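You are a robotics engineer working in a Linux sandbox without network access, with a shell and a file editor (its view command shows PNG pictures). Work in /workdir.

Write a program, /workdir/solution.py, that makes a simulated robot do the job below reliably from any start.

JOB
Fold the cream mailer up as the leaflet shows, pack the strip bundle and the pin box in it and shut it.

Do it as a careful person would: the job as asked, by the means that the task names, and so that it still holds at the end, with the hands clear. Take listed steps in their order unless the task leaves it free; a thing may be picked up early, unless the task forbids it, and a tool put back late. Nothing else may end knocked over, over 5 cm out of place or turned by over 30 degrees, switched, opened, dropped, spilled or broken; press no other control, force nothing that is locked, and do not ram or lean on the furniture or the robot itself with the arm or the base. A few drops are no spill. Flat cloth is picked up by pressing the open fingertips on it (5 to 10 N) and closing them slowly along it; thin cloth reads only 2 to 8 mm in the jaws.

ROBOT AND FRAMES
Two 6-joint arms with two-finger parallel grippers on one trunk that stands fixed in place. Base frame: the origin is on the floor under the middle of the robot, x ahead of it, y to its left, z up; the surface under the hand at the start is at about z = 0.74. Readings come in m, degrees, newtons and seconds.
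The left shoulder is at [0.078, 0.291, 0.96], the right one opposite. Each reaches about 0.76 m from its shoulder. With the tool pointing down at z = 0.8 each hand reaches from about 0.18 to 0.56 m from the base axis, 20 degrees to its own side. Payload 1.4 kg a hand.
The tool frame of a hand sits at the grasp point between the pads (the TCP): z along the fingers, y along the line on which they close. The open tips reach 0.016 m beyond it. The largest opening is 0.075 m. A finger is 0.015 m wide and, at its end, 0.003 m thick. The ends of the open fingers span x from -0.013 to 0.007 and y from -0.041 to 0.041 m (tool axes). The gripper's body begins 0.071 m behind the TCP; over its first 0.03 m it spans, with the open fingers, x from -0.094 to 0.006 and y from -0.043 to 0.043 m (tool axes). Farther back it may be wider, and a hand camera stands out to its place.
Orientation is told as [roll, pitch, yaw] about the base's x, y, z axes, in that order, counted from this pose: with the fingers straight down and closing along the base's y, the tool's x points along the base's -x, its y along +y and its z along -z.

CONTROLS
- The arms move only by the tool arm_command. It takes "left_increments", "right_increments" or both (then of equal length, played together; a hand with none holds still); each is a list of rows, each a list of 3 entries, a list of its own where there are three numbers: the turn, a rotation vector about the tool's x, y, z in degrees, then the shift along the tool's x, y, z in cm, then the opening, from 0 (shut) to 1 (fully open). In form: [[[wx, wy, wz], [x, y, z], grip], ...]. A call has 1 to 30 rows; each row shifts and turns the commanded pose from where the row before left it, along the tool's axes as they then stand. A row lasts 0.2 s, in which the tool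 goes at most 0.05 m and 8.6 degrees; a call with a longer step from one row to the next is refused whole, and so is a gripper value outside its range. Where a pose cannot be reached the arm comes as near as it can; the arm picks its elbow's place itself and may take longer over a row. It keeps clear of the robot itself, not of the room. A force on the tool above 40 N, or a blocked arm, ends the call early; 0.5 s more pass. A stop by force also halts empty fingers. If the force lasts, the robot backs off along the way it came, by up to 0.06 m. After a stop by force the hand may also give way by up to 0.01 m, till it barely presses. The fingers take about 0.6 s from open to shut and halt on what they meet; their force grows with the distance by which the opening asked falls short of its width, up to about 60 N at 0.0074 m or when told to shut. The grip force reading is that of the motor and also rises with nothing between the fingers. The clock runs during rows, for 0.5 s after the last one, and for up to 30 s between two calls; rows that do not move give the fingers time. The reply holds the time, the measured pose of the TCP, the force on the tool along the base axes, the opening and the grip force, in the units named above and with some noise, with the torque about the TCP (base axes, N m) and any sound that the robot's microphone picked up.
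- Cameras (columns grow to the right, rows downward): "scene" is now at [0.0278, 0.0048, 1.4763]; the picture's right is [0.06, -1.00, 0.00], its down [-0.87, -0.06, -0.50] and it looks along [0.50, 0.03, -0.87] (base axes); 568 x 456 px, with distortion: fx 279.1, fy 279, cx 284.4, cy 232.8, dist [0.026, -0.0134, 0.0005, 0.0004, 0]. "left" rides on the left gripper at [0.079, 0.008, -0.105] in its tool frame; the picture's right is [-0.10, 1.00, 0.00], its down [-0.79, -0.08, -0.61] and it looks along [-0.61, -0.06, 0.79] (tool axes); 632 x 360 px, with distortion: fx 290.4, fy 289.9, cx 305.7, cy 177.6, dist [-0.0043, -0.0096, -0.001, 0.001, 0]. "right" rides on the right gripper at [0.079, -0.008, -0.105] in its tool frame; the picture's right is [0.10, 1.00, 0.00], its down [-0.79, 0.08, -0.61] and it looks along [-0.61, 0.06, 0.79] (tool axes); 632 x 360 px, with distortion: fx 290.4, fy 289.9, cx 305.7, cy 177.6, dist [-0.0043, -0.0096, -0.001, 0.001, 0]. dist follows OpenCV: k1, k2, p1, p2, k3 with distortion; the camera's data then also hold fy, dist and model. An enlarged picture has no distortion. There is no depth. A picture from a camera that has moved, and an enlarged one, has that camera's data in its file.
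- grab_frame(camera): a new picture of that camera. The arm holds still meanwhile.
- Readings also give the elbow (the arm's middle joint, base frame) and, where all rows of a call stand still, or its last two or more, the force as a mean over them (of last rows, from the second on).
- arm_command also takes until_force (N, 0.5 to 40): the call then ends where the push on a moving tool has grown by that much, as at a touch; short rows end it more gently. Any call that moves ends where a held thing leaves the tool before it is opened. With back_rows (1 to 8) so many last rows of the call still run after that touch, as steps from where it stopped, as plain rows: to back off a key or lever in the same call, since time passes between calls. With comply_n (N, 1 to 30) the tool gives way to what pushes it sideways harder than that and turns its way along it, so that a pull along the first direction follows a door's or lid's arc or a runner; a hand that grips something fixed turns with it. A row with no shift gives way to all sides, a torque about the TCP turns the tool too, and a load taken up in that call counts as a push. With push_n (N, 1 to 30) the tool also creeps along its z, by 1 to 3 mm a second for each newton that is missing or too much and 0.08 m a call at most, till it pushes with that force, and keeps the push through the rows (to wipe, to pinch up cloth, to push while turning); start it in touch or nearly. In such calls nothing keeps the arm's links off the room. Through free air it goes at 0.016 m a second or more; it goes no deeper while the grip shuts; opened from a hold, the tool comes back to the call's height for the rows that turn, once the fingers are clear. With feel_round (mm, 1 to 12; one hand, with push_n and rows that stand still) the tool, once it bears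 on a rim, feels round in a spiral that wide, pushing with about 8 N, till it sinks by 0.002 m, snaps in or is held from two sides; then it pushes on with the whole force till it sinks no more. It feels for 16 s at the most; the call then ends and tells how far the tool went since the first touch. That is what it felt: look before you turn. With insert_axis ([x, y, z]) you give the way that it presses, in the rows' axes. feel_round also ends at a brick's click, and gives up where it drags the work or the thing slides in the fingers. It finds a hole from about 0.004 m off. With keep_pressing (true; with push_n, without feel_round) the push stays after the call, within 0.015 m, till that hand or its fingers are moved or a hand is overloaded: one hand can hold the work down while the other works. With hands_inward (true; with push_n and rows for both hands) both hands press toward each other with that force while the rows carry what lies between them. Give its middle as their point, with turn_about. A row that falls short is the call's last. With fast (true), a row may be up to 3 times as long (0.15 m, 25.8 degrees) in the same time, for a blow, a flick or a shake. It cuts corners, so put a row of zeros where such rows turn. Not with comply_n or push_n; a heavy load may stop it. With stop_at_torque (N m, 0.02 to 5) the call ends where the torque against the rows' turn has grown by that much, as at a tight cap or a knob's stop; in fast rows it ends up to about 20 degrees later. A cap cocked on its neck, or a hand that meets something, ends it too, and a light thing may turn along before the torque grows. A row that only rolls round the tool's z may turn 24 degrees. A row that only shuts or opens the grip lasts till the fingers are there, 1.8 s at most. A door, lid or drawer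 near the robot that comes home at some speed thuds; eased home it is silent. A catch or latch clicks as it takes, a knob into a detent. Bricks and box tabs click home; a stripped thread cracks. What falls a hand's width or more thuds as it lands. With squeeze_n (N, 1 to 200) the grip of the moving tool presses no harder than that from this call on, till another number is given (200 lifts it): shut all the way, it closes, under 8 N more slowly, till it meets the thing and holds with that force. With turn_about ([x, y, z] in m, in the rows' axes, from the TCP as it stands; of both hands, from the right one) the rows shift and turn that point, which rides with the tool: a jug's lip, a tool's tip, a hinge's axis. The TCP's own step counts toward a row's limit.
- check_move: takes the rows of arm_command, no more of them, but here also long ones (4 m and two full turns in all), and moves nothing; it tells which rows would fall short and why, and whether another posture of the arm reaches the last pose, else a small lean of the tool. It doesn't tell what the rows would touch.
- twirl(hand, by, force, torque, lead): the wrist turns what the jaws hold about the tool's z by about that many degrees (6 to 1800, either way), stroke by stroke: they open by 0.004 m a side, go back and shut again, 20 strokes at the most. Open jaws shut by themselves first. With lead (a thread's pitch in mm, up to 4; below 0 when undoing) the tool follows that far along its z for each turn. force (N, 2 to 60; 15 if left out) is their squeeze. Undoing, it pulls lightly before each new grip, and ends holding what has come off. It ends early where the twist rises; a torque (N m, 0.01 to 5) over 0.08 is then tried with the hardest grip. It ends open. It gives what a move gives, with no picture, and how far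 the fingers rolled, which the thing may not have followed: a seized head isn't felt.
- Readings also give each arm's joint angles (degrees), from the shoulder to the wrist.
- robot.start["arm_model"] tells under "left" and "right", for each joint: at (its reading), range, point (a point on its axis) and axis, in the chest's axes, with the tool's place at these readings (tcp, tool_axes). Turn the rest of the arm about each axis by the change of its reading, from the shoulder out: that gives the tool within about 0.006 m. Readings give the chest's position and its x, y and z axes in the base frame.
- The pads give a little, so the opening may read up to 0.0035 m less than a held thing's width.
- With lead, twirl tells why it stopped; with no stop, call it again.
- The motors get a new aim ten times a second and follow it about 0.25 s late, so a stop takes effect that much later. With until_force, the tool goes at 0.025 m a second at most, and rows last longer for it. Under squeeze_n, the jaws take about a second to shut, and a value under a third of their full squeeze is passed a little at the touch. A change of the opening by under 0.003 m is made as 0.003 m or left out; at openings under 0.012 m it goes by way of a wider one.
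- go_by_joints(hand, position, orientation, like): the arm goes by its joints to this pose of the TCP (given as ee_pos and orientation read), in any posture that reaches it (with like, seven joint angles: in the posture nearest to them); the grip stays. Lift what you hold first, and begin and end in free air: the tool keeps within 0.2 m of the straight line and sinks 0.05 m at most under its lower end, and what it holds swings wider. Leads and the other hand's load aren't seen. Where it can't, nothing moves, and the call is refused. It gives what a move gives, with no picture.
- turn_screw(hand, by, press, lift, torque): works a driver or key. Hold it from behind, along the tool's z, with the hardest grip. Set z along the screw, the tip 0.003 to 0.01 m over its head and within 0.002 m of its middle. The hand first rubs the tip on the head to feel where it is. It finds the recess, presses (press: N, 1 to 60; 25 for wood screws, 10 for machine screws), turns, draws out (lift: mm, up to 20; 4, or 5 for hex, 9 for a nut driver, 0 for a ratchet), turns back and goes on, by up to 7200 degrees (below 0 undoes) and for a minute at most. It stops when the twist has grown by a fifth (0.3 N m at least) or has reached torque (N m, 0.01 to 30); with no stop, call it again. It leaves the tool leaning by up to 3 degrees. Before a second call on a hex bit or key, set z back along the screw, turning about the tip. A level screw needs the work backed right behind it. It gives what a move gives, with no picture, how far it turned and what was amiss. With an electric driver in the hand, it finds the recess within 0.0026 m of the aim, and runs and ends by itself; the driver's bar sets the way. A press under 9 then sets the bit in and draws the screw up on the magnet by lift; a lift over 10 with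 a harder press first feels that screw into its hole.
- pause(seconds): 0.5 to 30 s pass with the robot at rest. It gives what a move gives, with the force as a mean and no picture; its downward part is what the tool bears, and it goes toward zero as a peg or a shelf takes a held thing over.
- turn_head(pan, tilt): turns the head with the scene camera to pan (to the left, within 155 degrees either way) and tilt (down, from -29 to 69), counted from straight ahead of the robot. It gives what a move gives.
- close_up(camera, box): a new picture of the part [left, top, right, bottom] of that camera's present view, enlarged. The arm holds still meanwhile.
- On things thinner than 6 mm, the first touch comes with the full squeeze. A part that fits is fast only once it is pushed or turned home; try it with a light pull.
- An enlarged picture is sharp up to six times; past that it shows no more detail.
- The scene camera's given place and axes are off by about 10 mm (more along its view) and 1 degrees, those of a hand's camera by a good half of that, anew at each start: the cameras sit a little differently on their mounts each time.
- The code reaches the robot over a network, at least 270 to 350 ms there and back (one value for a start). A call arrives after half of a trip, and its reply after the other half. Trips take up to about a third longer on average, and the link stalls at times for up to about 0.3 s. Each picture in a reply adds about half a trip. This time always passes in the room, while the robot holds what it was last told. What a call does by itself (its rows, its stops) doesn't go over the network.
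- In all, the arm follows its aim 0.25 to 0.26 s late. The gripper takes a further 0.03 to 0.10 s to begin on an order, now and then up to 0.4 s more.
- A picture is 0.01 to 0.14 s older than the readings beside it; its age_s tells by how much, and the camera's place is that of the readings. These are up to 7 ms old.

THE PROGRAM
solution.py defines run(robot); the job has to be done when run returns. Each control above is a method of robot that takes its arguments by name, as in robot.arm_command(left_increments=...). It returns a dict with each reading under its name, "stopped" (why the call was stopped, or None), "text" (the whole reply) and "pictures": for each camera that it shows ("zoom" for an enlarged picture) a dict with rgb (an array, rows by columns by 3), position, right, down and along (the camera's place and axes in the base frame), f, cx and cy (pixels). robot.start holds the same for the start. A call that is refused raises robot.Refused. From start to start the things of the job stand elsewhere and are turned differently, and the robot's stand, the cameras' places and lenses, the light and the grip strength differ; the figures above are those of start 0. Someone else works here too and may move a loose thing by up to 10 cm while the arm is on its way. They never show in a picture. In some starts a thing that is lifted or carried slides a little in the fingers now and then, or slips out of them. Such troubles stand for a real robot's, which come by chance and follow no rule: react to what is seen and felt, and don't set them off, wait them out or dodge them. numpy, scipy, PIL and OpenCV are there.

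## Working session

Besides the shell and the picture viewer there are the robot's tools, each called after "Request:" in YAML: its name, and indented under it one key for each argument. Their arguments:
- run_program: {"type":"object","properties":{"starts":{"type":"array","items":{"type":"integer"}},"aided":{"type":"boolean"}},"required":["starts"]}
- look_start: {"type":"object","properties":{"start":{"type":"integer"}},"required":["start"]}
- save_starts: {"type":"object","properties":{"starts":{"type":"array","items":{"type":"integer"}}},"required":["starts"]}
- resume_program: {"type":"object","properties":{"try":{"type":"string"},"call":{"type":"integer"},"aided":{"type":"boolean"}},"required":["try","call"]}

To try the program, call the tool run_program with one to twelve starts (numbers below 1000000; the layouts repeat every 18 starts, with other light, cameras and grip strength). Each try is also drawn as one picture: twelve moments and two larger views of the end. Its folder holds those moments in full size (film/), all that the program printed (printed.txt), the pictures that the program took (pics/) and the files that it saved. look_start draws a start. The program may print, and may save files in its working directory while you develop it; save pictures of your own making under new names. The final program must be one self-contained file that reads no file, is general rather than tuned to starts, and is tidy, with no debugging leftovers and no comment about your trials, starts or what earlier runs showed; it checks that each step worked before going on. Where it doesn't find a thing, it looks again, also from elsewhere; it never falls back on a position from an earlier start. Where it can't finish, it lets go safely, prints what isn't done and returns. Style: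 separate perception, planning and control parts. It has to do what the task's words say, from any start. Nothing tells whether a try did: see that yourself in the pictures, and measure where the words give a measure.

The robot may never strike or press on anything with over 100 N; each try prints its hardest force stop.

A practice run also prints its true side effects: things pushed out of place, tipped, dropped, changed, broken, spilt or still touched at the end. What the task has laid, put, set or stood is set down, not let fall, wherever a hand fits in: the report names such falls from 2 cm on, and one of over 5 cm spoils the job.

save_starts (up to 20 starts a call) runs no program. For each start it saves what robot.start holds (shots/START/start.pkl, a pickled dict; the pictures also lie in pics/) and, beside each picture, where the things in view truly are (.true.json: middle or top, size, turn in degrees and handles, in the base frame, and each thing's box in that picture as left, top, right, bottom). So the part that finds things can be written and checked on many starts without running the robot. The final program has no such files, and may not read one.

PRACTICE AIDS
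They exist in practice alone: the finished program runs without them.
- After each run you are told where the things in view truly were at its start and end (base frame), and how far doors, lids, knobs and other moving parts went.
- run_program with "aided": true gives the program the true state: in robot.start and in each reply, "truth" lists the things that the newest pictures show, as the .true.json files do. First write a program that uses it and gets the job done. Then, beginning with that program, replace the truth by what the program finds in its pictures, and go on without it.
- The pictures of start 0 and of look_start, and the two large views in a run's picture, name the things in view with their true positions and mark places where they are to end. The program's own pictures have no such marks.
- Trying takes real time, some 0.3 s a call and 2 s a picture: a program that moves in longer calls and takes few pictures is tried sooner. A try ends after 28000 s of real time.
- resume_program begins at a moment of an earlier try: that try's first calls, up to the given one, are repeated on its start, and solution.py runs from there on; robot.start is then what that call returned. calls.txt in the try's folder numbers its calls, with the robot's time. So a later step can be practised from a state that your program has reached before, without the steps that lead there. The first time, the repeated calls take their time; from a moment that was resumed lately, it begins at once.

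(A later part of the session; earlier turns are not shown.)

View /workdir/tmp/a.png

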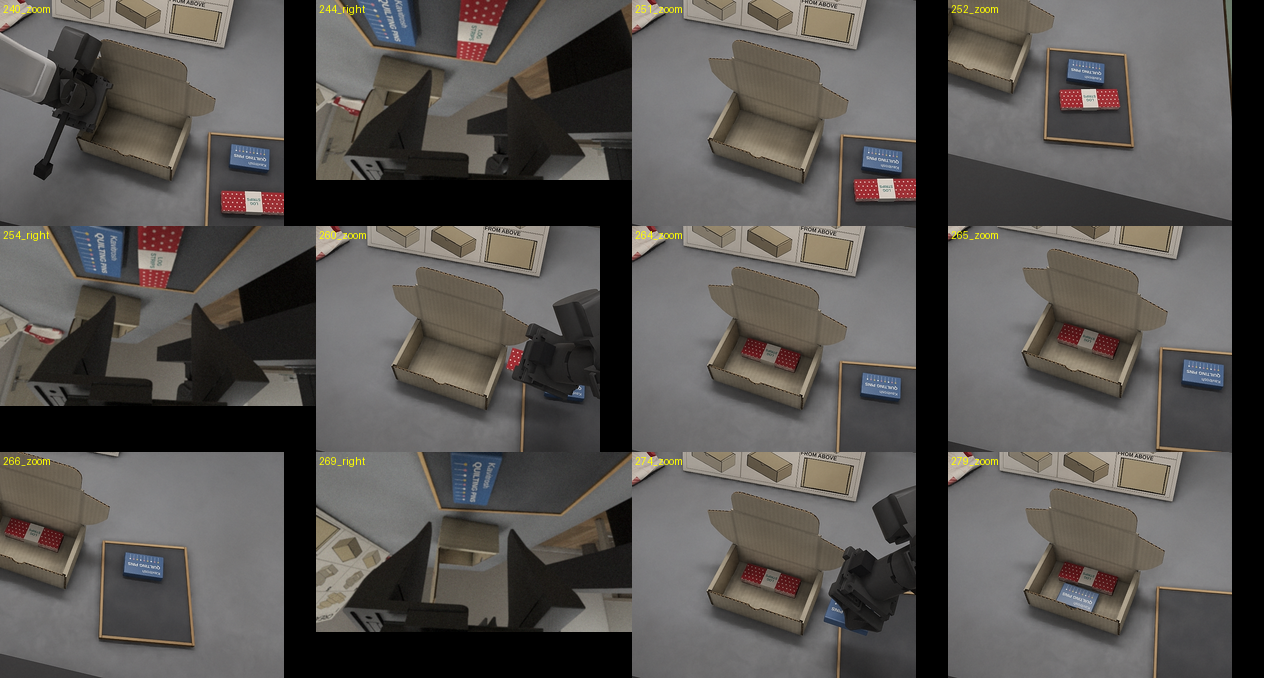

